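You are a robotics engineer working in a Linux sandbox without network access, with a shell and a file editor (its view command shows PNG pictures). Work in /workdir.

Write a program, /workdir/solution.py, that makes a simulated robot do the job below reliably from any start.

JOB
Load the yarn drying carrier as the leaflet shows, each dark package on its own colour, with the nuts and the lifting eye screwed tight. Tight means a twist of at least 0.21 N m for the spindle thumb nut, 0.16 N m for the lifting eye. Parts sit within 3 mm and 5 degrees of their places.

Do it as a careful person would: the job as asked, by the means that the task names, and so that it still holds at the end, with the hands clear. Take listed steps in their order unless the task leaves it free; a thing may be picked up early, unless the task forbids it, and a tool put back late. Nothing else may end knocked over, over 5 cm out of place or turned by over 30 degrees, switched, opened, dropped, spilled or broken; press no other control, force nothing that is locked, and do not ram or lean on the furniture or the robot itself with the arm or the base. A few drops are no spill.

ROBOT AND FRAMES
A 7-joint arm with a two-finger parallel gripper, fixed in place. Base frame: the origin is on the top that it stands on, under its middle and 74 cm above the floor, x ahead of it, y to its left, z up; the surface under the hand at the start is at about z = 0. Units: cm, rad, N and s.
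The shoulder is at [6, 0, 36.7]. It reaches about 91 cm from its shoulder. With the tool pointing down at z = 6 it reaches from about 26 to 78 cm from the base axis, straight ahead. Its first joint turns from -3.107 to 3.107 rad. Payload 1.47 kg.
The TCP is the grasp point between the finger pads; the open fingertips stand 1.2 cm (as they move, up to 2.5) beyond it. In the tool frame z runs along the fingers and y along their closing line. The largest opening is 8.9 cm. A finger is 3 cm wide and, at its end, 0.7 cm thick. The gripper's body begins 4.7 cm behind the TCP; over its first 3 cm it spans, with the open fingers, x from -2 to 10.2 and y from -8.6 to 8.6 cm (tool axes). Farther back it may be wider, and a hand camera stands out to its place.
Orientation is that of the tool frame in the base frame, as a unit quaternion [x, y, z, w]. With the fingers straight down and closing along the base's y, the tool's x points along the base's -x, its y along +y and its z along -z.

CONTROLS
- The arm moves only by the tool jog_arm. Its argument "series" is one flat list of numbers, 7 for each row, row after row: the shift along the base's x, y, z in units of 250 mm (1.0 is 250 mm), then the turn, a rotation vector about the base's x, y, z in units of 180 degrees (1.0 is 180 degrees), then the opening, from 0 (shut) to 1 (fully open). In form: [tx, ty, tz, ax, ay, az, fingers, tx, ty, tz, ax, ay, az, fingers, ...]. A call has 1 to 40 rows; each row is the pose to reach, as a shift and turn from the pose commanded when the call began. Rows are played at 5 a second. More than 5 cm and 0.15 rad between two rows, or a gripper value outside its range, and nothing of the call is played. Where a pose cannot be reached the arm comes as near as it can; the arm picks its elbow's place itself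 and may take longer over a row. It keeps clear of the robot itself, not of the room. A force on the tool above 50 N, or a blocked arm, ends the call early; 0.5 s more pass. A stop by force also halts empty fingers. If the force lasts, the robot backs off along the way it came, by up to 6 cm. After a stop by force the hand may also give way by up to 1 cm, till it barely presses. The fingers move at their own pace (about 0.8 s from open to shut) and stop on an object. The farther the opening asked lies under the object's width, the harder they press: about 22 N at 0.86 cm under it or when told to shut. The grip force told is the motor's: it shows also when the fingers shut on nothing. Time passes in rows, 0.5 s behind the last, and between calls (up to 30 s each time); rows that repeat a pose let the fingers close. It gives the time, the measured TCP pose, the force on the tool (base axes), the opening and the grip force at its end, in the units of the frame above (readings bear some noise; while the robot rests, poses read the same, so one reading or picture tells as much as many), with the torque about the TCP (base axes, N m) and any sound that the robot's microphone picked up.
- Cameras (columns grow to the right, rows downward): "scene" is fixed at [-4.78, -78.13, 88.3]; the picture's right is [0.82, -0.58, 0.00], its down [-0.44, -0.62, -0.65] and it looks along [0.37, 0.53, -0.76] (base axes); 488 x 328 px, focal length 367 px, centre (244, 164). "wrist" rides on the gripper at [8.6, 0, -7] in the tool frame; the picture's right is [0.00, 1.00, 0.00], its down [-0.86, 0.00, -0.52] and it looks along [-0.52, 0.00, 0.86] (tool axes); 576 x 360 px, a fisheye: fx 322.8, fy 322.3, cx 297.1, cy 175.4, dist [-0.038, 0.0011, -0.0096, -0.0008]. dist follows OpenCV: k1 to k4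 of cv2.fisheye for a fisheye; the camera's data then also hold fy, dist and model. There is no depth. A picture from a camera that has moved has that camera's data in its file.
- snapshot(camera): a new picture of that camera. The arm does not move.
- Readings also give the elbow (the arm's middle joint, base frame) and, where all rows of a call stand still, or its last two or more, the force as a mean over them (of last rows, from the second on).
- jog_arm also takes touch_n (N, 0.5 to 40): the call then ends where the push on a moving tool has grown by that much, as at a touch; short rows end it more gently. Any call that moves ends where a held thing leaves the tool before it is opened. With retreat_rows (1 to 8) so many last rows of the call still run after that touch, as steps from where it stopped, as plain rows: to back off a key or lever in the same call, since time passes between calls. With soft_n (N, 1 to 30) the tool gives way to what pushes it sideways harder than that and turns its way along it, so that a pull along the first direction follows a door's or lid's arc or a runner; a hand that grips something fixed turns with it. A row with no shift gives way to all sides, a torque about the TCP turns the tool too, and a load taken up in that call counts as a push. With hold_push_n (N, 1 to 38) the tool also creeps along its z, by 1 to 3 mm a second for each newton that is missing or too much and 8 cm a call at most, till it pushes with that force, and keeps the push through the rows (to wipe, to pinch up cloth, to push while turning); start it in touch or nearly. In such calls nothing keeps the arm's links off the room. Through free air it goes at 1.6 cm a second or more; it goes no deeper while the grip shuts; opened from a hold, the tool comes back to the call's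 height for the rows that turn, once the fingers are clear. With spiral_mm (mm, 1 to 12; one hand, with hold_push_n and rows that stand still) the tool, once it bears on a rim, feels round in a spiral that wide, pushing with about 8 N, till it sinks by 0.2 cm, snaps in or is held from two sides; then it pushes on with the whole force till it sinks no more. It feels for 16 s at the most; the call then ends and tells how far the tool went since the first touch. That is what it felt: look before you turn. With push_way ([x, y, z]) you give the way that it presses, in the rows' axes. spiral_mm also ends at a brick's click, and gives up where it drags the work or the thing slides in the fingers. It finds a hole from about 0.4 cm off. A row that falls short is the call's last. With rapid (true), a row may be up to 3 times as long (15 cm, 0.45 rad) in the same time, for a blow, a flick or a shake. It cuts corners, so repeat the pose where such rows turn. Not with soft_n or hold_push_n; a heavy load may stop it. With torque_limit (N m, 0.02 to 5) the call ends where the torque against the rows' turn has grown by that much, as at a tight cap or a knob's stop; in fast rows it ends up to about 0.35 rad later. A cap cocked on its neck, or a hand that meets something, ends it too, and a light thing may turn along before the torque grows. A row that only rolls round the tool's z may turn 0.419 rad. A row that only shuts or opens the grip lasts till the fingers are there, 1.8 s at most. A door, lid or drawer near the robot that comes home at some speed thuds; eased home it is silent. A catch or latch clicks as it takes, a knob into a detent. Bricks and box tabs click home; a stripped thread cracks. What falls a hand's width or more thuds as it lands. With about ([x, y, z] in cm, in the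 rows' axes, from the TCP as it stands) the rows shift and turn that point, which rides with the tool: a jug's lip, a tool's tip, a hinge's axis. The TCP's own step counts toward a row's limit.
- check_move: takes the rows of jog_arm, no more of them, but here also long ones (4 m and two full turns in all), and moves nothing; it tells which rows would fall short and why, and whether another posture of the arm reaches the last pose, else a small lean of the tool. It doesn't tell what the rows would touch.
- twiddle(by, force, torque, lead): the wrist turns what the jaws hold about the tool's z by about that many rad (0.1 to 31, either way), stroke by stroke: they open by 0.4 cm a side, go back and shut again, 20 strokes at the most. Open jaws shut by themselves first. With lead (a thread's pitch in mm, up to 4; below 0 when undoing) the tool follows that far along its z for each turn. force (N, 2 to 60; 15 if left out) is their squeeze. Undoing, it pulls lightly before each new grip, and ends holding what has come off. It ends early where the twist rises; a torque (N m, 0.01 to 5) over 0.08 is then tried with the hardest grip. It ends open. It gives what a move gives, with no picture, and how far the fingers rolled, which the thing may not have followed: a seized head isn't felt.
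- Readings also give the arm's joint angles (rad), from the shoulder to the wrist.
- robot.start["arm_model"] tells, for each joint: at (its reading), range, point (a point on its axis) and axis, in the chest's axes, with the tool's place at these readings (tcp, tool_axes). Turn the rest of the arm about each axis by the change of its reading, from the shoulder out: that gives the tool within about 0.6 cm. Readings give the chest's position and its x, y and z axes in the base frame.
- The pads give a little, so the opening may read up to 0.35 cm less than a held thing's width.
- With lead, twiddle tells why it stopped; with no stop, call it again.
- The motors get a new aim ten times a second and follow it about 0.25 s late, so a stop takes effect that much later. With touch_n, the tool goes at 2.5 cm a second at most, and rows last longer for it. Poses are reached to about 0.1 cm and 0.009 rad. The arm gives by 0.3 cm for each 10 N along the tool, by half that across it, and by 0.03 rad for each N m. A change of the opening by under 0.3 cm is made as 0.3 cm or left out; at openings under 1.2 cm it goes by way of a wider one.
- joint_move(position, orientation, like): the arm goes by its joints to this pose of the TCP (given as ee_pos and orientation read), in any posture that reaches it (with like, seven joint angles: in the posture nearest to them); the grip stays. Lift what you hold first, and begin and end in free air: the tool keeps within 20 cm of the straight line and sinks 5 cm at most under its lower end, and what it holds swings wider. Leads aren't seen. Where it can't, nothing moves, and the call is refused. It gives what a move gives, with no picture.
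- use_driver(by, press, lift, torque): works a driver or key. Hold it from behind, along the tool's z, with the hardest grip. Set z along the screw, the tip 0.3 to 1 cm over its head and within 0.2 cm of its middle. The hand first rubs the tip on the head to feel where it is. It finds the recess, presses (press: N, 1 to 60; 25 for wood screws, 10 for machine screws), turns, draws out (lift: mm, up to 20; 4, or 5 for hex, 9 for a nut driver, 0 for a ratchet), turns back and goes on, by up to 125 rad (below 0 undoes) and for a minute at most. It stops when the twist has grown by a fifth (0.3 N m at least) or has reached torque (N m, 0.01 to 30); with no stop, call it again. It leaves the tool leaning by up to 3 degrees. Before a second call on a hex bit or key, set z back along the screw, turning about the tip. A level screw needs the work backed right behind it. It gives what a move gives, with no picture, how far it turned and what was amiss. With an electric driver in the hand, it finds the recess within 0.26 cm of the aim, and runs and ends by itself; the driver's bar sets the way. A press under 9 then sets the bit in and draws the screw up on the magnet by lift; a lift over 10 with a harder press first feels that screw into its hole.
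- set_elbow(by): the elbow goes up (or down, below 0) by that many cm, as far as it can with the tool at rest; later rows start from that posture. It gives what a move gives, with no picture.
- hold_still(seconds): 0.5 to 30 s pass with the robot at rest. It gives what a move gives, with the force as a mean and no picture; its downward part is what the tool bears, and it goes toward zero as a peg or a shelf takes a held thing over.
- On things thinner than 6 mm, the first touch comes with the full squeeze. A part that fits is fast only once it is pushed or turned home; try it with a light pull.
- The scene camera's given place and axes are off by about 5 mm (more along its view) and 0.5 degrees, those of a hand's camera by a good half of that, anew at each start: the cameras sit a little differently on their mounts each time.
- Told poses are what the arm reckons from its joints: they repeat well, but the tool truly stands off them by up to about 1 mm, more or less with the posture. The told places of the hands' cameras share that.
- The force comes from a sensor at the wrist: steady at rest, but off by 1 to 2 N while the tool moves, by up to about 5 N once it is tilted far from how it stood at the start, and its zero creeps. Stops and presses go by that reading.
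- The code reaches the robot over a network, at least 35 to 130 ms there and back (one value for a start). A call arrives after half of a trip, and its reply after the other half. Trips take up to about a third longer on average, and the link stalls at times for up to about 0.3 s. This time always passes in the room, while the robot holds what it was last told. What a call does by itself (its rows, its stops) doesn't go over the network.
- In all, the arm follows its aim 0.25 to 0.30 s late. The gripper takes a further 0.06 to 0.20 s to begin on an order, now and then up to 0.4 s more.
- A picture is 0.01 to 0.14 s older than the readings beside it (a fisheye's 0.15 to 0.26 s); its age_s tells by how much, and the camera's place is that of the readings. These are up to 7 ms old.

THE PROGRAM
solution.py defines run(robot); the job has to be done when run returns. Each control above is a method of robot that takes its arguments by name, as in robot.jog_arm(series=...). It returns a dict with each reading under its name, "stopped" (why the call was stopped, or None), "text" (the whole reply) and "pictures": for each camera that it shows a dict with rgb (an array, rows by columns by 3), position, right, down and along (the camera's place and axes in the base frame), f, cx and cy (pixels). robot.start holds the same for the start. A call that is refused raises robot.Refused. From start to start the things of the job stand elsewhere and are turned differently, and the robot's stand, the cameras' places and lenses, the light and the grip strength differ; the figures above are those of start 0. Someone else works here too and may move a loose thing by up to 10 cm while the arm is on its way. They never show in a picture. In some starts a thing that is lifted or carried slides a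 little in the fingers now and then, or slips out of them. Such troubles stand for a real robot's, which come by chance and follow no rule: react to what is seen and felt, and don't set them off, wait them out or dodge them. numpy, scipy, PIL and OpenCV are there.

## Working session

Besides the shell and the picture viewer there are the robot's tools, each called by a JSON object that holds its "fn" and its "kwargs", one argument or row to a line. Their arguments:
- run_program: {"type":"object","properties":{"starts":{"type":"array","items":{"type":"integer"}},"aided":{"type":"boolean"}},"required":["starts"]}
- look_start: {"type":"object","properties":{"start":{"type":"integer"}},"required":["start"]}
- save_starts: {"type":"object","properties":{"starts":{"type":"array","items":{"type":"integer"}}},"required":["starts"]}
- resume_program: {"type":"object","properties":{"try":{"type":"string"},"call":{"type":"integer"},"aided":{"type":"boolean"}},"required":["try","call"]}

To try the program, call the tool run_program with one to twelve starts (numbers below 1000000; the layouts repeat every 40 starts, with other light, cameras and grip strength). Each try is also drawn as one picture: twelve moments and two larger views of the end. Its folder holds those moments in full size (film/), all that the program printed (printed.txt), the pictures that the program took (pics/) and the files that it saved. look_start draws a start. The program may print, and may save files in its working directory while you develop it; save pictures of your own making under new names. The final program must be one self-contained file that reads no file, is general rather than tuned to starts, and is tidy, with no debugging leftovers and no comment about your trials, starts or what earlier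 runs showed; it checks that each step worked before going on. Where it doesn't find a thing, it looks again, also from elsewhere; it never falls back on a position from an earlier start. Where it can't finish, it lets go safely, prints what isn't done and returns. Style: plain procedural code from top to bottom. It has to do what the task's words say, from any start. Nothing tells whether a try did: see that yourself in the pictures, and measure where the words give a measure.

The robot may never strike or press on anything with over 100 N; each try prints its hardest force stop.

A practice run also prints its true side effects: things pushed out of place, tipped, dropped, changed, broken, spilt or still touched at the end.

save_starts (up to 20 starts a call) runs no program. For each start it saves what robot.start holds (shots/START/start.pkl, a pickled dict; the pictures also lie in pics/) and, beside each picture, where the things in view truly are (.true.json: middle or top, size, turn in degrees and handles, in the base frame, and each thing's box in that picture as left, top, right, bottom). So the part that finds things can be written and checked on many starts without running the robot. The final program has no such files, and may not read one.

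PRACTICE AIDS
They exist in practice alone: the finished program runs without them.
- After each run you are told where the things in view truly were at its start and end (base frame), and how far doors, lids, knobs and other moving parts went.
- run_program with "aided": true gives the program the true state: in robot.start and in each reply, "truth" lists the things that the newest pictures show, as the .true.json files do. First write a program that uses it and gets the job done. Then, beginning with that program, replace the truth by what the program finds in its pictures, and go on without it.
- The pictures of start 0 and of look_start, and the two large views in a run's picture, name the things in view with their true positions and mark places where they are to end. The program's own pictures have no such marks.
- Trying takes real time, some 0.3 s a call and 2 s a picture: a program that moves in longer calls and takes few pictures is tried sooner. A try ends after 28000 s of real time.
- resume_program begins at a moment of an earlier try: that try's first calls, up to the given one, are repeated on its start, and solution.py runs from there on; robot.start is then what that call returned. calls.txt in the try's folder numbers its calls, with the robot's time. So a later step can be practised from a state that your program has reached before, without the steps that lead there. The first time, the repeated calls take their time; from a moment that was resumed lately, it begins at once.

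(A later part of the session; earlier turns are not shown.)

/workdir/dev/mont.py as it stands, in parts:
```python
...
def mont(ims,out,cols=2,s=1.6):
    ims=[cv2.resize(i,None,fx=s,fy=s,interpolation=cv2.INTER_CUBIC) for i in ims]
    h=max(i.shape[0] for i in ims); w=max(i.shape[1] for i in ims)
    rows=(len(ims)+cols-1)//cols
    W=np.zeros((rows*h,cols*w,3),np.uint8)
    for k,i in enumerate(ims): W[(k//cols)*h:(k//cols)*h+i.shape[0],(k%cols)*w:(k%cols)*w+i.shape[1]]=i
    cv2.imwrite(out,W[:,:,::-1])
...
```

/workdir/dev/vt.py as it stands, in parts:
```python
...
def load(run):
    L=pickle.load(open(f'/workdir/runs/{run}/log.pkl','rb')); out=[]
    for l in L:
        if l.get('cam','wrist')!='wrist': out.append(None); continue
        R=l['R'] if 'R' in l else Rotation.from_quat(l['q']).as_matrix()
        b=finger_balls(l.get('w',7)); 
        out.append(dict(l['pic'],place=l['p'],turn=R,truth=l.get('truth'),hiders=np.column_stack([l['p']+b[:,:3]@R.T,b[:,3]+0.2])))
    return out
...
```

```bash
cd /workdir; ls; ls dev runs | head -80; cat dev/k0.py dev/k1.py
```

```text
dev
pics
runs
shots
solution.py
start0
dev:
base.py
cam.py
ck.py
e1.py
feas.py
ik.py
k0.py
k1.py
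k2.py
k3.py
kin.py
mont.py
ov.py
truth.py
vt.py

runs:
002_start1
004_start0
005_start24
006_start33
007_start33
008_start33
009_start0
009_start13
009_start24
010_start33
011_start33
012_start33
013_start0
013_start12
013_start15
013_start23
013_start7
013_start9
"""Load the yarn drying carrier. Lengths are in cm and angles in rad, in the base frame."""
import cv2
import numpy as np
from scipy.optimize import least_squares
from scipy.spatial.transform import Rotation

UP = np.array([0.0, 0.0, 1.0])

# ---------------------------------------------------------------- the arm's shape

SHOULDER = np.array([6.0, 0.0, 36.7])
LIMITS = np.array([[-3.054, 3.054], [-2.025, 2.059], [-3.054, 3.054], [-0.052, 3.159],
                   [-3.054, 3.054], [-1.658, 3.107], [-3.054, 3.054]])
# Balls that fill the links: link, x, y, z, radius.
ARM_BALLS = np.array([
    [0, 0, 0, 0, 6.5], [0, 0, 4, 0, 6.0],
    [1, 0, 8, 0, 5.2], [1, 0, 7.5, 6, 5.2], [1, 0, 4, 11, 5.2], [1, 0, 0, 16, 4.6],
    [2, 0, 0, -7, 4.5], [2, 4, -1.5, -1, 4.8],
    [3, 0, -6.5, 0, 4.5], [3, -4, -6, 4, 4.3], [3, -7.75, -3, 9, 4.2], [3, -7.75, 0, 15, 4.0],
    [4, 0, 0, -14, 3.9], [4, 0, -1.5, -9.5, 3.8], [4, 0, -3, -5, 3.6], [4, 0, -3, 0, 3.8],
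    [5, 0, 2, 0, 4.0], [5, -4, 1.5, 0, 4.0], [5, -7.6, 0, 0, 4.2], [5, -7.6, 0, 4.5, 4.0]])
# Balls that fill the gripper's body and the camera, in the tool frame: x, y, z, radius.
HAND_BALLS = np.array([
    [0, 0, -16.5, 4.0], [0, 1.8, -13, 3.7], [0, -1.8, -13, 3.7], [0, 2.2, -10, 3.3], [0, -2.2, -10, 3.3],
    [0, 0, -7.3, 2.7], [0, 2.8, -7.3, 2.7], [0, -2.8, -7.3, 2.7], [-4.4, 0, -10, 2.3],
    [4.2, 0, -12, 1.3], [6.6, 0, -10.2, 1.2], [9.3, 0, -8.1, 1.9]])
STAND_LOW, STAND_HIGH = np.array([-13.5, -13.5, 0.0]), np.array([13.5, 22.0, 9.7])
# Upright posts: x, y, radius, top.
ROBOT_POSTS = np.array([[6, 0, 6.2, 34], [6, 0, 7.6, 12], [-10.5, 15.5, 5.5, 150]])


def rz(a):
    c, s, o = np.cos(a), np.sin(a), np.zeros(np.shape(a))
    return np.stack([c, -s, o, s, c, o, o, o, o + 1], -1).reshape(o.shape + (3, 3))


def ry(a):
    c, s, o = np.cos(a), np.sin(a), np.zeros(np.shape(a))
    return np.stack([c, o, s, o, o + 1, o, -s, o, c], -1).reshape(o.shape + (3, 3))


def wrap(a):
    return (a + np.pi) % (2 * np.pi) - np.pi


def length(v):
    return np.linalg.norm(v, axis=-1)


def unit(v):
    return v / (length(v)[..., None] + 1e-12)


def pointing_down(yaw, tilt=0.0):
    """Tool axes with the camera toward yaw; a tilt above 0 raises the camera's side."""
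    return rz(yaw + np.pi) @ ry(np.pi + tilt)


def finger_reach(width):
    """How far the fingertips stand beyond the TCP at an opening."""
    return np.sqrt(5.5 ** 2 - (width / 2 - 0.95) ** 2) - 3.04


def frames(q):
    """The axes and origins of the seven links, the TCP and the tool's axes at joint angles q."""
    axes = [rz(q[..., 0])]
    for i in range(1, 7):
        axes.append(axes[-1] @ (ry if i % 2 else rz)(q[..., i]))
    upper = SHOULDER + axes[1] @ [0, 0, 29.3]
    elbow = upper + axes[2] @ [5.25, 0, 0]
    wrist = elbow + axes[3] @ [-7.75, 0, 34.25]
    flange = wrist + axes[5] @ [-7.6, 0, 9.7]
    shoulder = np.broadcast_to(SHOULDER, wrist.shape)
    origins = [shoulder, shoulder, upper, elbow, wrist, wrist, flange]
    return np.stack(axes, -3), np.stack(origins, -2), flange + axes[6] @ [0, 0, 15.0], axes[6] * [-1, -1, 1]


def postures(places, turns, step=0.2):
    """Joint angles for each of the tool poses, over the last joint's range, and the pose that each belongs to."""
    last = np.arange(-2.9, 2.91, step)
    index, q7 = np.repeat(np.arange(len(places)), len(last)), np.tile(last, len(places))
    link6 = (turns[index] * [-1, -1, 1]) @ rz(-q7)
    wrist = places[index] - 15.0 * turns[index, :, 2] - link6 @ [-7.6, 0, 9.7] - SHOULDER
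    a, b = np.hypot(5.25, 29.3), np.hypot(7.75, 34.25)
    bend = (length(wrist) ** 2 - a * a - b * b) / (2 * a * b)
    q4 = np.arccos(np.clip(bend, -1, 1)) + np.arctan2(5.25, 29.3) + np.arctan2(7.75, 34.25)
    in4 = [-7.75, 0, 34.25] + np.einsum("nji,j->ni", ry(q4), [5.25, 0, 29.3])
    in6 = np.einsum("nji,nj->ni", link6, wrist)
    lean = in4[:, 2] / np.hypot(in6[:, 0], in6[:, 2])
    found = []
    for side in (1, -1):
        q6 = side * np.arccos(np.clip(lean, -1, 1)) - np.arctan2(in6[:, 0], in6[:, 2])
        in5 = np.einsum("nij,nj->ni", ry(q6), in6)
        q5 = np.arctan2(in4[:, 1], in4[:, 0]) - np.arctan2(in5[:, 1], in5[:, 0])
        link3 = link6 @ ry(-q6) @ rz(-q5) @ ry(-q4)
        for sign in (1, -1):
            q1 = np.arctan2(sign * link3[:, 1, 2], sign * link3[:, 0, 2])
            q2 = sign * np.arccos(np.clip(link3[:, 2, 2], -1, 1))
            q3 = np.arctan2(sign * link3[:, 2, 1], -sign * link3[:, 2, 0])
            found.append(np.stack([q1, q2, q3, q4, wrap(q5), wrap(q6), q7], 1))
    q = np.concatenate(found)
    good = np.tile((abs(bend) < 0.985) & (abs(lean) < 1), 4) & (joint_room(q) > 0.05)
    return q[good], np.tile(index, 4)[good]


def joint_room(q):
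    return np.minimum(q - LIMITS[:, 0], LIMITS[:, 1] - q).min(-1)


def follow(q, places, turns):
    """The postures that jogging leads to from q over a short way: the joints move as little as they can."""
    for _ in range(3):
        axes, origins, tcp, tool = frames(q)
        hinges = np.stack([axes[:, i, :, 2 - i % 2] for i in range(7)], 1)
        jac = np.concatenate([np.cross(hinges, tcp[:, None] - origins) / 100, hinges], 2)
        miss = np.concatenate([(places - tcp) / 100, np.cross(tool, turns, axis=1).sum(2) / 2], 1)
        gram = jac.transpose(0, 2, 1) @ jac + 1e-5 * np.eye(6)
        q = q + (jac @ np.linalg.solve(gram, miss[..., None]))[..., 0]
    return q


def finger_balls(width):
    tip, half = finger_reach(width), width / 2
    side = [[x, half + 0.3, tip - 0.55, 0.55] for x in (-1.05, 0, 1.05)]
    side += [[x, half + 0.6, tip - z, 0.95] for x in (-0.75, 0.75) for z in (2.0, 3.5)]
    side += [[0, half + 2.4, tip - 5.0, 1.3], [0, half + 3.7, tip - 6.9, 1.4]]
    return np.concatenate([side, np.array(side) * [1, -1, 1, 1]])


def post_gaps(centres, radii, posts):
    """The least gap between balls and upright posts, for each posture."""
    side = np.hypot(centres[..., 0, None] - posts[:, 0], centres[..., 1, None] - posts[:, 1]) - posts[:, 2]
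    over = centres[..., 2, None] - posts[:, 3]
    gap = np.hypot(np.maximum(side, 0), np.maximum(over, 0)) + np.minimum(np.maximum(side, over), 0)
    return (gap.min(2) - radii).min(1)


def ball_gaps(centres, radii, one, other):
    return (length(centres[:, one, None] - centres[:, None, other]) - radii[one, None] - radii[other]).min((1, 2))


def clearances(q, width, posts, load=()):
    """For each posture the gap that the robot keeps to itself, and the gap to the table and the posts on it."""
    axes, origins, tcp, tool = frames(q)
    link = ARM_BALLS[:, 0].astype(int)
    hand = np.concatenate([HAND_BALLS, finger_balls(width), np.reshape(load, (-1, 4))])
    centres = np.concatenate([origins[:, link] + np.einsum("nkij,kj->nki", axes[:, link], ARM_BALLS[:, 1:4]),
                              tcp[:, None] + hand[:, :3] @ tool.transpose(0, 2, 1)], 1)
    radii = np.concatenate([ARM_BALLS[:, 4], hand[:, 3]])
    link = np.concatenate([link, np.full(len(HAND_BALLS), 6), np.full(len(hand) - len(HAND_BALLS), 7)])
    moving = link >= 2
    beside = length(np.maximum(np.maximum(STAND_LOW - centres, centres - STAND_HIGH), 0)) - radii
    own = np.min([beside.min(1), post_gaps(centres[:, moving], radii[moving], ROBOT_POSTS),
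                  post_gaps(centres[:, link == 1], radii[link == 1], ROBOT_POSTS[2:]),
                  ball_gaps(centres, radii, link >= 4, link <= 1),
                  ball_gaps(centres, radii, link >= 6, (link == 2) | (link == 3))], 0)
    floor = (centres[..., 2] - radii)[:, link < 7].min(1) - 1.3
    return own, np.minimum(floor, post_gaps(centres[:, moving], radii[moving], posts))


def strain(q, width, posts, load=()):
    """A cost for each posture: 0 with room on all sides, over 100 where it is not to be used."""
    own, room = clearances(q, width, posts, load)
    joints = joint_room(q)
    cost = np.maximum(2.5 - own, 0) + 1.5 * np.maximum(2.0 - room, 0) + 6 * np.maximum(0.3 - joints, 0)
    return cost + 100 * ((own < 0.4) | (room < 0.15) | (joints < 0.06))


def sweep(q, places, turns, width, posts, load=()):
    """Jog each posture through rows of poses; gives the last postures and the worst cost on the way."""
    worst = np.zeros(len(q))
    for place, turn in zip(places, turns):
        moved = follow(q, place, turn)
        jerk = abs(moved - q).max(1)
        worst = np.maximum(worst, strain(moved, width, posts, load) + 100 * (jerk > 0.6) + 5 * np.maximum(jerk - 0.3, 0))
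        q = moved
    return q, worst


def gate(places, height):
    """Where the way to a place leaves the travelling height: above it, but within easy reach."""
    out = places[..., :2] - SHOULDER[:2]
    spot = SHOULDER[:2] + unit(out) * np.clip(length(out), 25, 58)[..., None]
    return np.concatenate([spot, np.full(spot.shape[:-1] + (1,), float(height))], -1)


def approaches(now, places, turns, costs, width, posts, load=(), rise=12.0, height=34.0):
    """Ways to reach one of the tool poses from a gate, the best first: the last `rise` cm go straight down."""
    q, index = postures(places, turns)
    habit = costs[index] + 0.25 * abs(q - now).max(1) + 0.25 * abs(q[:, 2]) + 0.1 * abs(q[:, 4])
    final = strain(q, width, posts, load) if len(q) else habit
    order = np.argsort(habit + final)
    order = order[final[order] < 100]
    order = np.concatenate([order[:60], order[60::max(1, len(order) // 120)]])
    if not len(order):
        return []
    q, index, habit, final = q[order], index[order], habit[order], final[order]
    over = places[index] + rise * UP
    top = gate(over, max(height, over[:, 2].max()))
    way = [places[index] + s * rise * UP for s in np.linspace(0, 1, int(rise / 3) + 2)[1:]]
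    way += [over + s * (top - over) for s in np.linspace(0, 1, int(length(top - over).max() / 3.5) + 2)[1:]]
    high, worst = sweep(q, way, [turns[index]] * len(way), width, posts, load)
    cost = habit + (final + worst) / 2
    return [dict(place=places[index[i]], turn=turns[index[i]], over=over[i], gate=top[i], q=q[i], high=high[i],
                 cost=cost[i], index=index[i]) for i in np.argsort(cost) if worst[i] < 100]
```

```bash
cd /workdir; cat dev/k2.py dev/k3.py dev/e1.py
```

```text
# ---------------------------------------------------------------- seeing

CAMERA = {"mount": np.zeros(6), "white": np.full(3, 180.0)}  # both are measured on the first pictures
# Colours: least and greatest hue in degrees, saturation, and brightness against the table's.
COLOURS = {"red": (345, 371, 0.45, 1, 0.2, 9), "pink": (305, 348, 0.17, 0.55, 0.3, 9), "orange": (12, 36, 0.45, 1, 0.3, 9),
           "yellow": (38, 64, 0.45, 1, 0.3, 9), "brass": (20, 60, 0.25, 1, 0.25, 9), "green": (105, 162, 0.35, 1, 0.15, 9),
           "blue": (216, 250, 0.52, 1, 0.15, 9), "white": (0, 360, 0, 0.16, 0.4, 9), "steel": (0, 360, 0, 0.27, 0.3, 9),
           "dark": (0, 360, 0, 0.45, 0, 0.48), "tray": (190, 222, 0.17, 0.5, 0.4, 9)}


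def camera(pic, mount=None):
    mount = CAMERA["mount"] if mount is None else mount
    axes = np.array([pic["right"], pic["down"], pic["along"]])
    return pic["position"] + mount[:3] @ axes, cv2.Rodrigues(mount[3:])[0] @ axes


def bent(pic, angle):
    return 1 + sum(k * angle ** (2 * i + 2) for i, k in enumerate(pic["dist"]))


def project(pic, points, mount=None):
    eye, axes = camera(pic, mount)
    v = (points - eye) @ axes.T
    off = np.hypot(v[..., 0], v[..., 1]) + 1e-9
    angle = np.minimum(np.arctan2(off, v[..., 2]), 1.35)
    return v[..., :2] * (angle * bent(pic, angle) / off)[..., None] * [pic["f"], pic["fy"]] + [pic["cx"], pic["cy"]]


def rays(pic, pixels):
    flat = (pixels - np.array([pic["cx"], pic["cy"]])) / [pic["f"], pic["fy"]]
    angle = length(flat)
    for _ in range(8):
        angle = length(flat) / bent(pic, angle)
    return np.concatenate([unit(flat) * np.sin(angle)[..., None], np.cos(angle)[..., None]], -1) @ camera(pic)[1]


def sample(pic, pixels):
    """Colours at a table of pixels, with the table top as white."""
    u, v = np.moveaxis(pixels.astype(np.float32), -1, 0)
    colours = cv2.remap(pic["rgb"].astype(np.float32), u, v, cv2.INTER_LINEAR, borderMode=cv2.BORDER_REPLICATE)
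    return colours / CAMERA["white"].astype(np.float32)


def coloured(colours, name):
    hue, sat, bright = np.moveaxis(cv2.cvtColor(colours, cv2.COLOR_RGB2HSV), -1, 0)
    h0, h1, s0, s1, b0, b1 = COLOURS[name]
    return ((hue - h0) % 360 <= h1 - h0) & (sat >= s0) & (sat <= s1) & (bright >= b0) & (bright <= b1)


def in_sight(pic, points):
    """Which points lie in the picture and not behind the fingers or the balls listed as hiding things."""
    pixels, eye = project(pic, points), camera(pic)[0]
    inside = ((pixels > 3) & (pixels < np.array(pic["rgb"].shape[1::-1]) - 4)).all(-1)
    balls = pic["hiders"]
    way, far = unit(points - eye), length(points - eye)
    along = way @ (balls[:, :3] - eye).T
    behind = (length(balls[:, :3] - eye) ** 2 - along ** 2 < balls[:, 3] ** 2) & (along < far[..., None])
    return inside & ~behind.any(-1)


def around(centre, radius, count=32):
    angle = np.arange(count) * 2 * np.pi / count
    return centre + radius * np.stack([np.cos(angle), np.sin(angle), 0 * angle], -1)


def share(pic, points, name):
    """The share of the visible points that have a colour."""
    seen = in_sight(pic, points)
    return (coloured(sample(pic, project(pic, points)[None]), name)[0] & seen).sum() / max(seen.sum(), len(seen) / 2)


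def plan_view(pic, centre, half, step):
    """The picture as a map of the level plane through centre, and the place of each of its pixels."""
    ticks = np.arange(-half, half, step)
    grid = centre + np.stack([*np.meshgrid(ticks, ticks), np.zeros((len(ticks),) * 2)], -1)
    return sample(pic, project(pic, grid)), grid


def circles(pic, z, radii):
    """Places on the level z round which edges of all these radii run, the clearest first."""
    eye, axes = camera(pic)
    depth = eye[2] - z
    step = np.clip(depth / 330, 0.06, 0.13)
    view, grid = plan_view(pic, eye + axes[2] * depth / -axes[2, 2], min(1.3 * depth, 50), step)
    view = cv2.GaussianBlur(view, (0, 0), 0.8)
    gx, gy = cv2.Sobel(view, -1, 1, 0) / 8, cv2.Sobel(view, -1, 0, 1) / 8
    power = (gx * gx + gy * gy).sum(2) + 0.0004
    field = (gx * gx - gy * gy).sum(2) / power, 2 * (gx * gy).sum(2) / power
    ticks = np.arange(-int(max(radii) / step) - 3, int(max(radii) / step) + 4)
    x, y = np.meshgrid(ticks, ticks)
    bands = [np.exp(-(np.hypot(x, y) - r / step) ** 2 / 2) for r in radii]
    band, angle = sum(b / b.sum() for b in bands) / len(radii), 2 * np.arctan2(y, x)
    score = sum(cv2.filter2D(f, -1, (band * wave(angle)).astype(np.float32)) for f, wave in zip(field, (np.cos, np.sin)))
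    peak = (score > 0.25) & (score >= cv2.dilate(score, np.ones((15, 15))))
    return [(grid[peak][i], score[peak][i]) for i in np.argsort(-score[peak])[:40]]


def rim(radius, z, side=0, tube=0.0, count=40):
    """Edge rows for a circle: point, tangent, outward direction, rounding, and the side that shows it (0: both)."""
    out = around(np.zeros(3), 1.0, count)
    return np.column_stack([radius * out + z * UP, np.cross(UP, out), out, np.full(count, tube), np.full(count, side)])


def flanks(radius, low, high, count):
    """Edge rows for the two outlines of a cylinder."""
    return np.array([[0, 0, z, *UP, 0, 0, 0, s * radius, 0] for z in np.linspace(low, high, count) for s in (1, -1)])


def edge_points(pic, model, place, turn):
    """Where a part's edges lie as seen in a picture, their tangents, and which of them face the camera."""
    points, tangent, out = place + model[:, :3] @ turn.T, model[:, 3:6] @ turn.T, model[:, 6:9] @ turn.T
    way = points - camera(pic)[0]
    across = unit(np.cross(tangent, way))
    across *= np.where((across * out).sum(1) < 0, -1, 1)[:, None]
    return points + across * model[:, 9:10], tangent, model[:, 10] * (unit(way) * out).sum(1) <= 0


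def match_edges(pic, model, place, turn, window):
    """Search across each predicted edge; gives the rows seen, the edges' pixels, normals and strengths."""
    points, tangent, facing = edge_points(pic, model, place, turn)
    rows = np.flatnonzero(facing & in_sight(pic, points))
    if len(rows) < 4:
        return rows[:0], np.zeros((0, 2)), np.zeros((0, 2)), np.zeros(0)
    pixels = project(pic, points[rows])
    along = unit(project(pic, points[rows] + 0.05 * tangent[rows]) - pixels)
    normal = along[:, ::-1] * [-1, 1]
    steps = np.arange(-2 * window - 2, 2 * window + 2.01, 0.5)
    line = pixels[:, None] + steps[:, None] * normal[:, None]
    colours = np.sqrt(sum(sample(pic, line + s * along[:, None]) for s in (-1, 0, 1)) / 3 + 0.05)
    slope = length(cv2.GaussianBlur(colours[:, 2:] - colours[:, :-2], (5, 1), 1.0))
    ridge = (slope[:, 1:-1] >= slope[:, :-2]) & (slope[:, 1:-1] >= slope[:, 2:])
    best = np.argmax(ridge * slope[:, 1:-1] * np.exp(-(steps[2:-2] / window) ** 2 / 2), 1) + 1
    before, top, after = (slope[np.arange(len(rows)), best + k] for k in (-1, 0, 1))
    shift = steps[best + 1] + np.clip(0.25 * (after - before) / (2 * top - before - after + 1e-9), -0.5, 0.5)
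    return rows, pixels + shift[:, None] * normal, normal, np.clip(top / 0.05, 0, 1)


def fit(pics, model, place, turn, give, windows=(3, 2, 1.2)):
    """Lay a part's edges on the pictures. give: how far its place and turn may be off, along and about x, y, z.

    Gives the place, the axes, and the share of the edges in sight that were found where they belong."""
    give = np.maximum(give, 1e-4)

    def pose(x):
        return place + x[:3] * give[:3], cv2.Rodrigues(x[3:] * give[3:])[0] @ turn

    def misses(x):
        return np.concatenate([((project(pic, edge_points(pic, model[rows], *pose(x))[0]) - pixels) * normal).sum(1)
                               for pic, (rows, pixels, normal, _) in zip(pics, matches)])

    x = np.zeros(6)
    for window in windows:
        matches = [match_edges(pic, model, *pose(x), window) for pic in pics]
        strength = np.concatenate([m[3] for m in matches])
        if len(strength) < 12:
            return place, turn, 0.0
        for _ in range(4):
            miss = misses(x)
            jac = np.stack([(misses(x + d) - miss) / 1e-3 for d in 1e-3 * np.eye(6)], 1)
            weight = strength / (1 + (2 * miss / window) ** 2) ** 2
            x = x - np.linalg.solve(jac.T * weight @ jac + np.eye(6), jac.T * weight @ miss + x)
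    return *pose(x), (strength * np.exp(-misses(x) ** 2 / 2)).mean()


# Each kind of part: its height, the edges that it shows, and the radii of those on its top.
SHAPES = {
    "package": dict(height=5.8, radius=2.85, tops=[1.6], edges=np.concatenate([
        rim(1.6, 5.8), rim(2.35, 5.0, -1, 0.5), rim(2.35, 0.8, 1, 0.5), flanks(2.85, 1.5, 4.3, 6)])),
    "spacer": dict(height=1.2, radius=2.43, tops=[2.4, 0.9], edges=np.concatenate([
        rim(2.4, 1.2), rim(0.9, 1.2, count=24), rim(2.4, 0, 1)])),
    "plate": dict(height=1.2, radius=2.62, tops=[2.55, 1.35, 0.8], edges=np.concatenate([
        rim(2.6, 1.0, -1), rim(1.35, 1.2, count=30), rim(0.8, 1.2, count=24), rim(2.6, 0, 1)])),
    "nut": dict(height=1.7, radius=1.55, tops=[0.65], edges=np.concatenate([rim(0.65, 1.7), rim(0.4, 1.7, count=24)])),
    "seat": dict(height=0.0, radius=3.4, tops=[3.4, 2.0], edges=np.concatenate([rim(3.4, 0), rim(2.0, 0, count=30)]))}
DARK, PALE = ("green", "blue", "red"), ("yellow", "white", "pink")  # by spindle, counter-clockwise from above


def recognise(pic, kind, top):
    """The name of the part whose top is centred there, if the colours round it suit the kind."""
    if kind == "package":
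        shares = {name: share(pic, around(top - 0.4 * UP, 2.25), name) for name in DARK + PALE}
        name = max(shares, key=shares.get)
        return name if shares[name] > 0.55 and share(pic, around(top, 1.3), "dark") > 0.6 else None
    if kind == "seat":
        colours = sample(pic, project(pic, around(top, 2.7))[None])[0]
        middle = np.median(colours, 0)
        return DARK[np.argmax(middle[[1, 2, 0]])] if np.ptp(middle) > 0.15 * middle.max() else None
    bands = {"spacer": [(1.3, "orange"), (2.0, "orange")], "plate": [(1.1, "steel"), (2.0, "steel")],
             "nut": [(0.5, "brass"), (1.05, "dark")]}[kind]
    return kind if min(share(pic, around(top, radius), name) for radius, name in bands) > 0.5 else None


def sightings(pic, kind, floor):
    """The upright parts of one kind that stand at about that height in a picture."""
    shape, found = SHAPES[kind], []
    for top, score in circles(pic, floor + shape["height"], shape["tops"]):
        name = recognise(pic, kind, top)
        if name:
            place, _, quality = fit([pic], shape["edges"], top - shape["height"] * UP, np.eye(3), [1, 1, 0.3, 0, 0, 0])
            found.append(dict(kind=kind, name=name, place=place, quality=quality, score=score, pic=pic))
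    return found

# ---------------------------------------------------------------- moving

NOW = {}  # the latest readings, the opening last asked for, and the correction of the hand camera


def note(reply):
    NOW.update(place=np.array(reply["ee_pos"]), turn=Rotation.from_quat(reply["orientation"]).as_matrix(),
               q=np.array(reply["joint angles"]), width=reply["width"], force=np.array(reply["wrist_force"]))
    return reply


def rows_through(stops, width, stride):
    """Rows that lead from the present pose through the stops, each a place and the tool's axes."""
    rows, place, turn = [], NOW["place"], NOW["turn"]
    for next_place, next_turn in stops:
        swing = Rotation.from_matrix(next_turn @ turn.T).as_rotvec()
        count = int(max(length(next_place - place) / stride, length(swing) / 0.13)) + 1
        for s in np.arange(1, count + 1) / count:
            turned = Rotation.from_rotvec(s * swing) * Rotation.from_matrix(turn @ NOW["turn"].T)
            rows += [*(place + s * (next_place - place) - NOW["place"]) / 25, *turned.as_rotvec() / np.pi, width / 8.9]
        place, turn = next_place, next_turn
    return [float(x) for x in rows]


def in_reach(robot, stops):
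    return "fall short" not in robot.check_move(series=rows_through(stops, NOW["opening"], 4.0))["text"]


def jog(robot, stops, width=None, stride=4.0, **options):
    """Move through the stops; tells whether the last one was reached without a stop."""
    NOW["opening"] = NOW["opening"] if width is None else min(width, 8.9)
    reply = note(robot.jog_arm(series=rows_through(stops, NOW["opening"], stride), **options))
    return not reply["stopped"] and length(NOW["place"] - stops[-1][0]) < 0.5


def set_fingers(robot, width):
    NOW["opening"] = min(width, 8.9)
    note(robot.jog_arm(series=[0.0] * 6 + [float(NOW["opening"] / 8.9)]))


def line_costs(starts, goals, posts, load):
    """The worst cost on straight joint-space lines; a tool that sinks or swings wide is ruled out too."""
    s = np.linspace(0, 1, 17)[1:-1, None, None]
    q = starts + s * (goals - starts)
    a, b, tcp = frames(starts)[2], frames(goals)[2], frames(q)[2]
    astray = (tcp[..., 2] < np.minimum(a[:, 2], b[:, 2]) - 4) | (length(tcp - a - s * (b - a)) > 19)
    return (strain(q.reshape(-1, 7), NOW["width"], posts, load).reshape(astray.shape) + 100 * astray).max(0)


def swing_to(robot, q):
    _, _, place, turn = frames(q)
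    try:
        reply = note(robot.joint_move(position=place.tolist(), like=q.tolist(),
                                      orientation=Rotation.from_matrix(turn).as_quat().tolist()))
    except robot.Refused:
        return False
    return not reply["stopped"] and length(NOW["place"] - place) < 1.0


def travel(robot, goal, posts, load=()):
    """Go by the joints to a posture at travelling height, straight or by way of a posture in between."""
    if line_costs(NOW["q"][None], goal[None], posts, load)[0] < 100 and swing_to(robot, goal):
        return True
    spread = np.random.default_rng(0).normal(size=(150, 7)) * [0.5, 0.35, 0.5, 0.4, 0.5, 0.4, 0.5]
    vias = (NOW["q"] + goal) / 2 + [0, 0, 0, -0.3, 0, 0, 0] + spread
    low = min(NOW["place"][2], frames(goal)[2][2])
    vias = vias[(strain(vias, NOW["width"], posts, load) < 1) & (frames(vias)[2][:, 2] > low)]
    if not len(vias):
        return False
    here, there = np.tile(NOW["q"], (len(vias), 1)), np.tile(goal, (len(vias), 1))
    cost = line_costs(here, vias, posts, load) + line_costs(vias, there, posts, load)
    cost += abs(vias - here).max(1) + abs(vias - there).max(1)
    return any(swing_to(robot, vias[i]) and swing_to(robot, goal) for i in np.argsort(cost)[:3] if cost[i] < 100)


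def view_from(robot, spot, yaw, posts):
    """Bring the hand camera to a spot, looking straight down."""
    turns = pointing_down(yaw + np.array([0, 0.3, -0.3, 0.8, -0.8]), 0.545)
    q, index = postures(spot - turns @ [8.6, 0, -7], turns, 0.1)
    if not len(q):
        return False
    cost = strain(q, NOW["width"], posts) + 0.5 * index + 0.2 * abs(q - NOW["q"]).max(1) + 0.5 * abs(q[:, 2])
    return any(travel(robot, q[i], posts) for i in np.argsort(cost)[:12:4] if cost[i] < 100)
import pickle,time
def run(robot):
    note(robot.start); NOW['opening']=8.9; L=[]
    posts=np.array([[500,0,1,1.]])
    print(jog(robot,[(np.array([*NOW['place'][:2],max(40,NOW['place'][2])]),NOW['turn'])]),NOW['q'])
    for az,side in [(-80,1),(-35,1),(10,1),(55,1),(75,-1),(32,-1),(-12,-1),(-57,-1)]:
        a=np.radians(az)
        ok=view_from(robot,SHOULDER*[1,1,0]+[44*np.cos(a),44*np.sin(a),47],a-1.2*side,posts)
        r=note(robot.hold_still(seconds=0.5)); s=robot.snapshot(camera='wrist')
        print(ok,r['t'],NOW['q'].round(1))
        L.append(dict(pic=s['pictures']['wrist'],p=NOW['place'],R=NOW['turn'],truth=s.get('truth'),w=NOW['width']))
    pickle.dump(L,open('log.pkl','wb'))
```

```bash
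cd /workdir; cat dev/vt.py dev/truth.py dev/mont.py; sed -n 1,80p dev/feas.py; ls shots | head -50; ls start0/pics
```

```text
import sys,pickle,time; sys.path.insert(0,'/workdir/dev')
for f in ('k0','k1','k2'): exec(open(f'/workdir/dev/{f}.py').read())
from truth import *
from mont import mont
np.set_printoptions(precision=2,suppress=True,linewidth=200)
def load(run):
    L=pickle.load(open(f'/workdir/runs/{run}/log.pkl','rb')); out=[]
    for l in L:
        if l.get('cam','wrist')!='wrist': out.append(None); continue
        R=l['R'] if 'R' in l else Rotation.from_quat(l['q']).as_matrix()
        b=finger_balls(l.get('w',7)); 
        out.append(dict(l['pic'],place=l['p'],turn=R,truth=l.get('truth'),hiders=np.column_stack([l['p']+b[:,:3]@R.T,b[:,3]+0.2])))
    return out
def white(pics):
    px=np.concatenate([p['rgb'][::4,::4].reshape(-1,3) for p in pics if p]).astype(float)
    s=np.ptp(px,axis=1)/px.max(1).clip(1); b=px.mean(1)
    CAMERA['white']=np.median(px[(s<.25)&(b>np.percentile(b,55))],0)
KIND=lambda t:'package' if 'yarn' in t['name'] else 'spacer' if 'spacer' in t['name'] else 'plate' if 'plate' in t['name'] else 'nut' if 'nut' in t['name'] else 'eye' if 'eye' in t['name'] else 'carrier'
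def tparts(T):
    out=[]
    for t in T:
        k=KIND(t)
        if k=='carrier':
            for nm,a in zip(DARK,np.radians(t['yaw']+np.array([-90,30,150]))): out.append(dict(kind='seat',name=nm,place=np.array([t['centre'][0]+6.5*np.cos(a),t['centre'][1]+6.5*np.sin(a),3.0]),tilt=0))
        elif k!='eye': out.append(dict(kind=k,name=t['name'].split()[0] if k=='package' else k,place=np.array([*t['centre'][:2],t['foot_top_z'][0]]),tilt=t['tilt']))
    return out
def overlay(pic,model,place,turn,half=None,K=4):
    P,_,f=edge_points(pic,model,place,turn); uv=project(pic,P); ok=f&in_sight(pic,P)
    c=uv.mean(0); half=half or int(abs(uv-c).max()*1.25)+4; K=200/half
    M=np.array([[K,0,200-K*c[0]],[0,K,200-K*c[1]]]); im=cv2.warpAffine(pic['rgb'],M,(400,400),flags=cv2.INTER_CUBIC)
    for p in uv[ok]: cv2.circle(im,tuple(int(round(x*4)) for x in (p-c)*K+200),5,(255,0,255),-1,cv2.LINE_AA,2)
    return im
import json,pickle,numpy as np
def truth(n):
    T={}
    for cam in ('scene','wrist'):
        for t in json.load(open(f'/workdir/shots/{n}/pics/000_{cam}.true.json'))['things']:
            T[(t['name'],tuple(t['centre']))]=t
    return list(T.values())
LAY=[n for n in range(40) if n!=5]
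import sys,pickle,numpy as np,cv2
def mont(ims,out,cols=2,s=1.6):
    ims=[cv2.resize(i,None,fx=s,fy=s,interpolation=cv2.INTER_CUBIC) for i in ims]
    h=max(i.shape[0] for i in ims); w=max(i.shape[1] for i in ims)
    rows=(len(ims)+cols-1)//cols
    W=np.zeros((rows*h,cols*w,3),np.uint8)
    for k,i in enumerate(ims): W[(k//cols)*h:(k//cols)*h+i.shape[0],(k%cols)*w:(k%cols)*w+i.shape[1]]=i
    cv2.imwrite(out,W[:,:,::-1])
if __name__=='__main__':
    L=pickle.load(open(sys.argv[1]+'/log.pkl','rb'))
    idx=[int(x) for x in sys.argv[2].split(',')]
    mont([L[i]['pic']['rgb'] for i in idx],'/tmp/a.png',int(sys.argv[3]) if len(sys.argv)>3 else 2,float(sys.argv[4]) if len(sys.argv)>4 else 1.6)
exec(open('/workdir/dev/k0.py').read()+open('/workdir/dev/k1.py').read())
import sys,time; sys.path.insert(0,'/workdir/dev')
from truth import *
np.set_printoptions(precision=1,suppress=True,linewidth=200)
now=np.array([0,-.6,0,2.4,0,1.3,0])
yaws=np.arange(24)*np.pi/12
for n in LAY:
    T=truth(n); c=[t for t in T if 'carrier' in t['name']][0]
    sp=[np.array(c['centre'][:2])+6.5*np.array([np.cos(a),np.sin(a)]) for a in np.radians(c['yaw']+np.array([-90,30,150]))]
    parts=[t for t in T if 'carrier' not in t['name'] and 'eye' not in t['name']]
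    msg=[]; t0=time.time()
    for t in parts:
        pk='yarn' in t['name']; nut='nut' in t['name']
        posts=[[*c['centre'][:2],10.5,3]]+[[*s,0.8 if pk else 2.9,18.3] for s in sp]+[[*o['centre'][:2],min(o['size'][:2])/2,o['foot_top_z'][1]] for o in parts if o is not t and (pk or 'yarn' not in o['name'])]
        z=t['foot_top_z'][0]+(5.9 if pk else 2.65 if nut else 2.4); w=min(t['size'][:2])+1.3
        tilts=np.array([0,.2,-.2,.4,-.4,.6,-.6,.8,-.8])
        for use in (1,3,9):
            tl=np.repeat(tilts[:use],24); R=pointing_down(np.tile(yaws,use),tl)
            P=approaches(now,np.tile([*t['centre'][:2],z],(len(R),1)),R,4*abs(tl),w,np.array(posts),rise=9)
            if P: break
        if not P: msg.append('FAIL %s %s'%(t['name'],t['centre']))
        elif use>1 or P[0]['cost']>3.5: msg.append('%s r%.0f tilt %.1f c%.1f q5 %.1f'%(t['name'][:9],np.hypot(t['centre'][0]-6,t['centre'][1]),tl[P[0]['index']],P[0]['cost'],P[0]['q'][4]))
    for k,s in enumerate(sp):
        posts=np.array([[*c['centre'][:2],10.5,3]]+[[*o,2.9,18.7] for o in sp if o is not s])
        R=pointing_down(yaws)
        P=approaches(now,np.tile([*s,14.0],(24,1)),R,0*yaws,7.2,np.array([[*c['centre'][:2],10.5,3]]+[[*o,r_,z_] for o in sp if o is not s for r_,z_ in((2.9,16),(.8,18.3))]),rise=16)
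        if not P or P[0]['cost']>2.5: msg.append('SP r%.0f %s'%(np.hypot(s[0]-6,s[1]),'c%.1f %s'%(P[0]['cost'],P[0]['q']) if P else 'FAIL'))
    print(n,'%.1fs'%(time.time()-t0),'; '.join(msg))
0
1
10
11
12
13
14
15
16
17
18
19
2
20
21
22
23
24
25
26
27
28
29
3
30
31
32
33
34
35
36
37
38
39
4
6
7
8
9
000_scene.json
000_scene.png
000_wrist.json
000_wrist.png
```

View /workdir/start0/pics/000_scene.png

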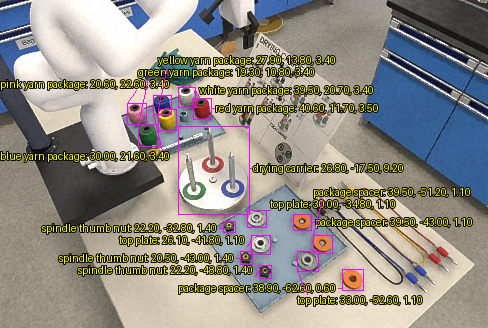

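View /workdir/start0/pics/000_wrist.png

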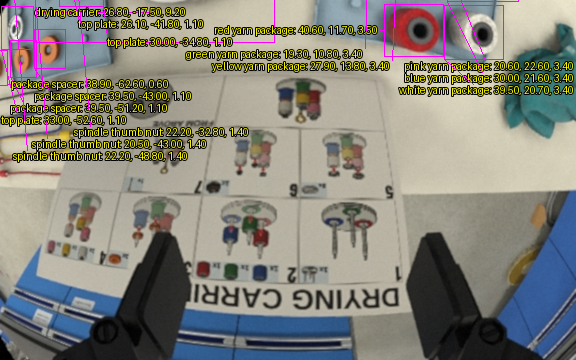

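```bash
cd /workdir; cat > /tmp/lf.py <<'E'
import sys,pickle,numpy as np,cv2
sys.path.insert(0,'dev')
from mont import mont
ims=[]
for n in [0,1,2,3,4,6,7,8,9,10,11,12]:
    s=pickle.load(open(f'shots/{n}/start.pkl','rb'))
    im=s['pictures']['wrist']['rgb'][::-1,::-1].copy()
    cv2.putText(im,str(n),(5,25),0,1,(255,0,0),2); ims.append(im)
mont(ims,'/tmp/a.png',3,1.1)
E
python3 /tmp/lf.py; python3 -c "
import json;d=json.load(open('/workdir/shots/0/pics/000_scene.true.json'));print(d.keys());print(d['things'][0]);print([k for k in d if k!='things'])"
```

```text
dict_keys(['time_s', 'things'])
{'name': 'drying carrier', 'centre': [26.8, -17.5, 9.2], 'size': [21.0, 21.0, 18.3], 'yaw': -91.0, 'tilt': 0, 'foot_top_z': [0.0, 18.3], 'box': [178, 126, 249, 214]}
['time_s']
```

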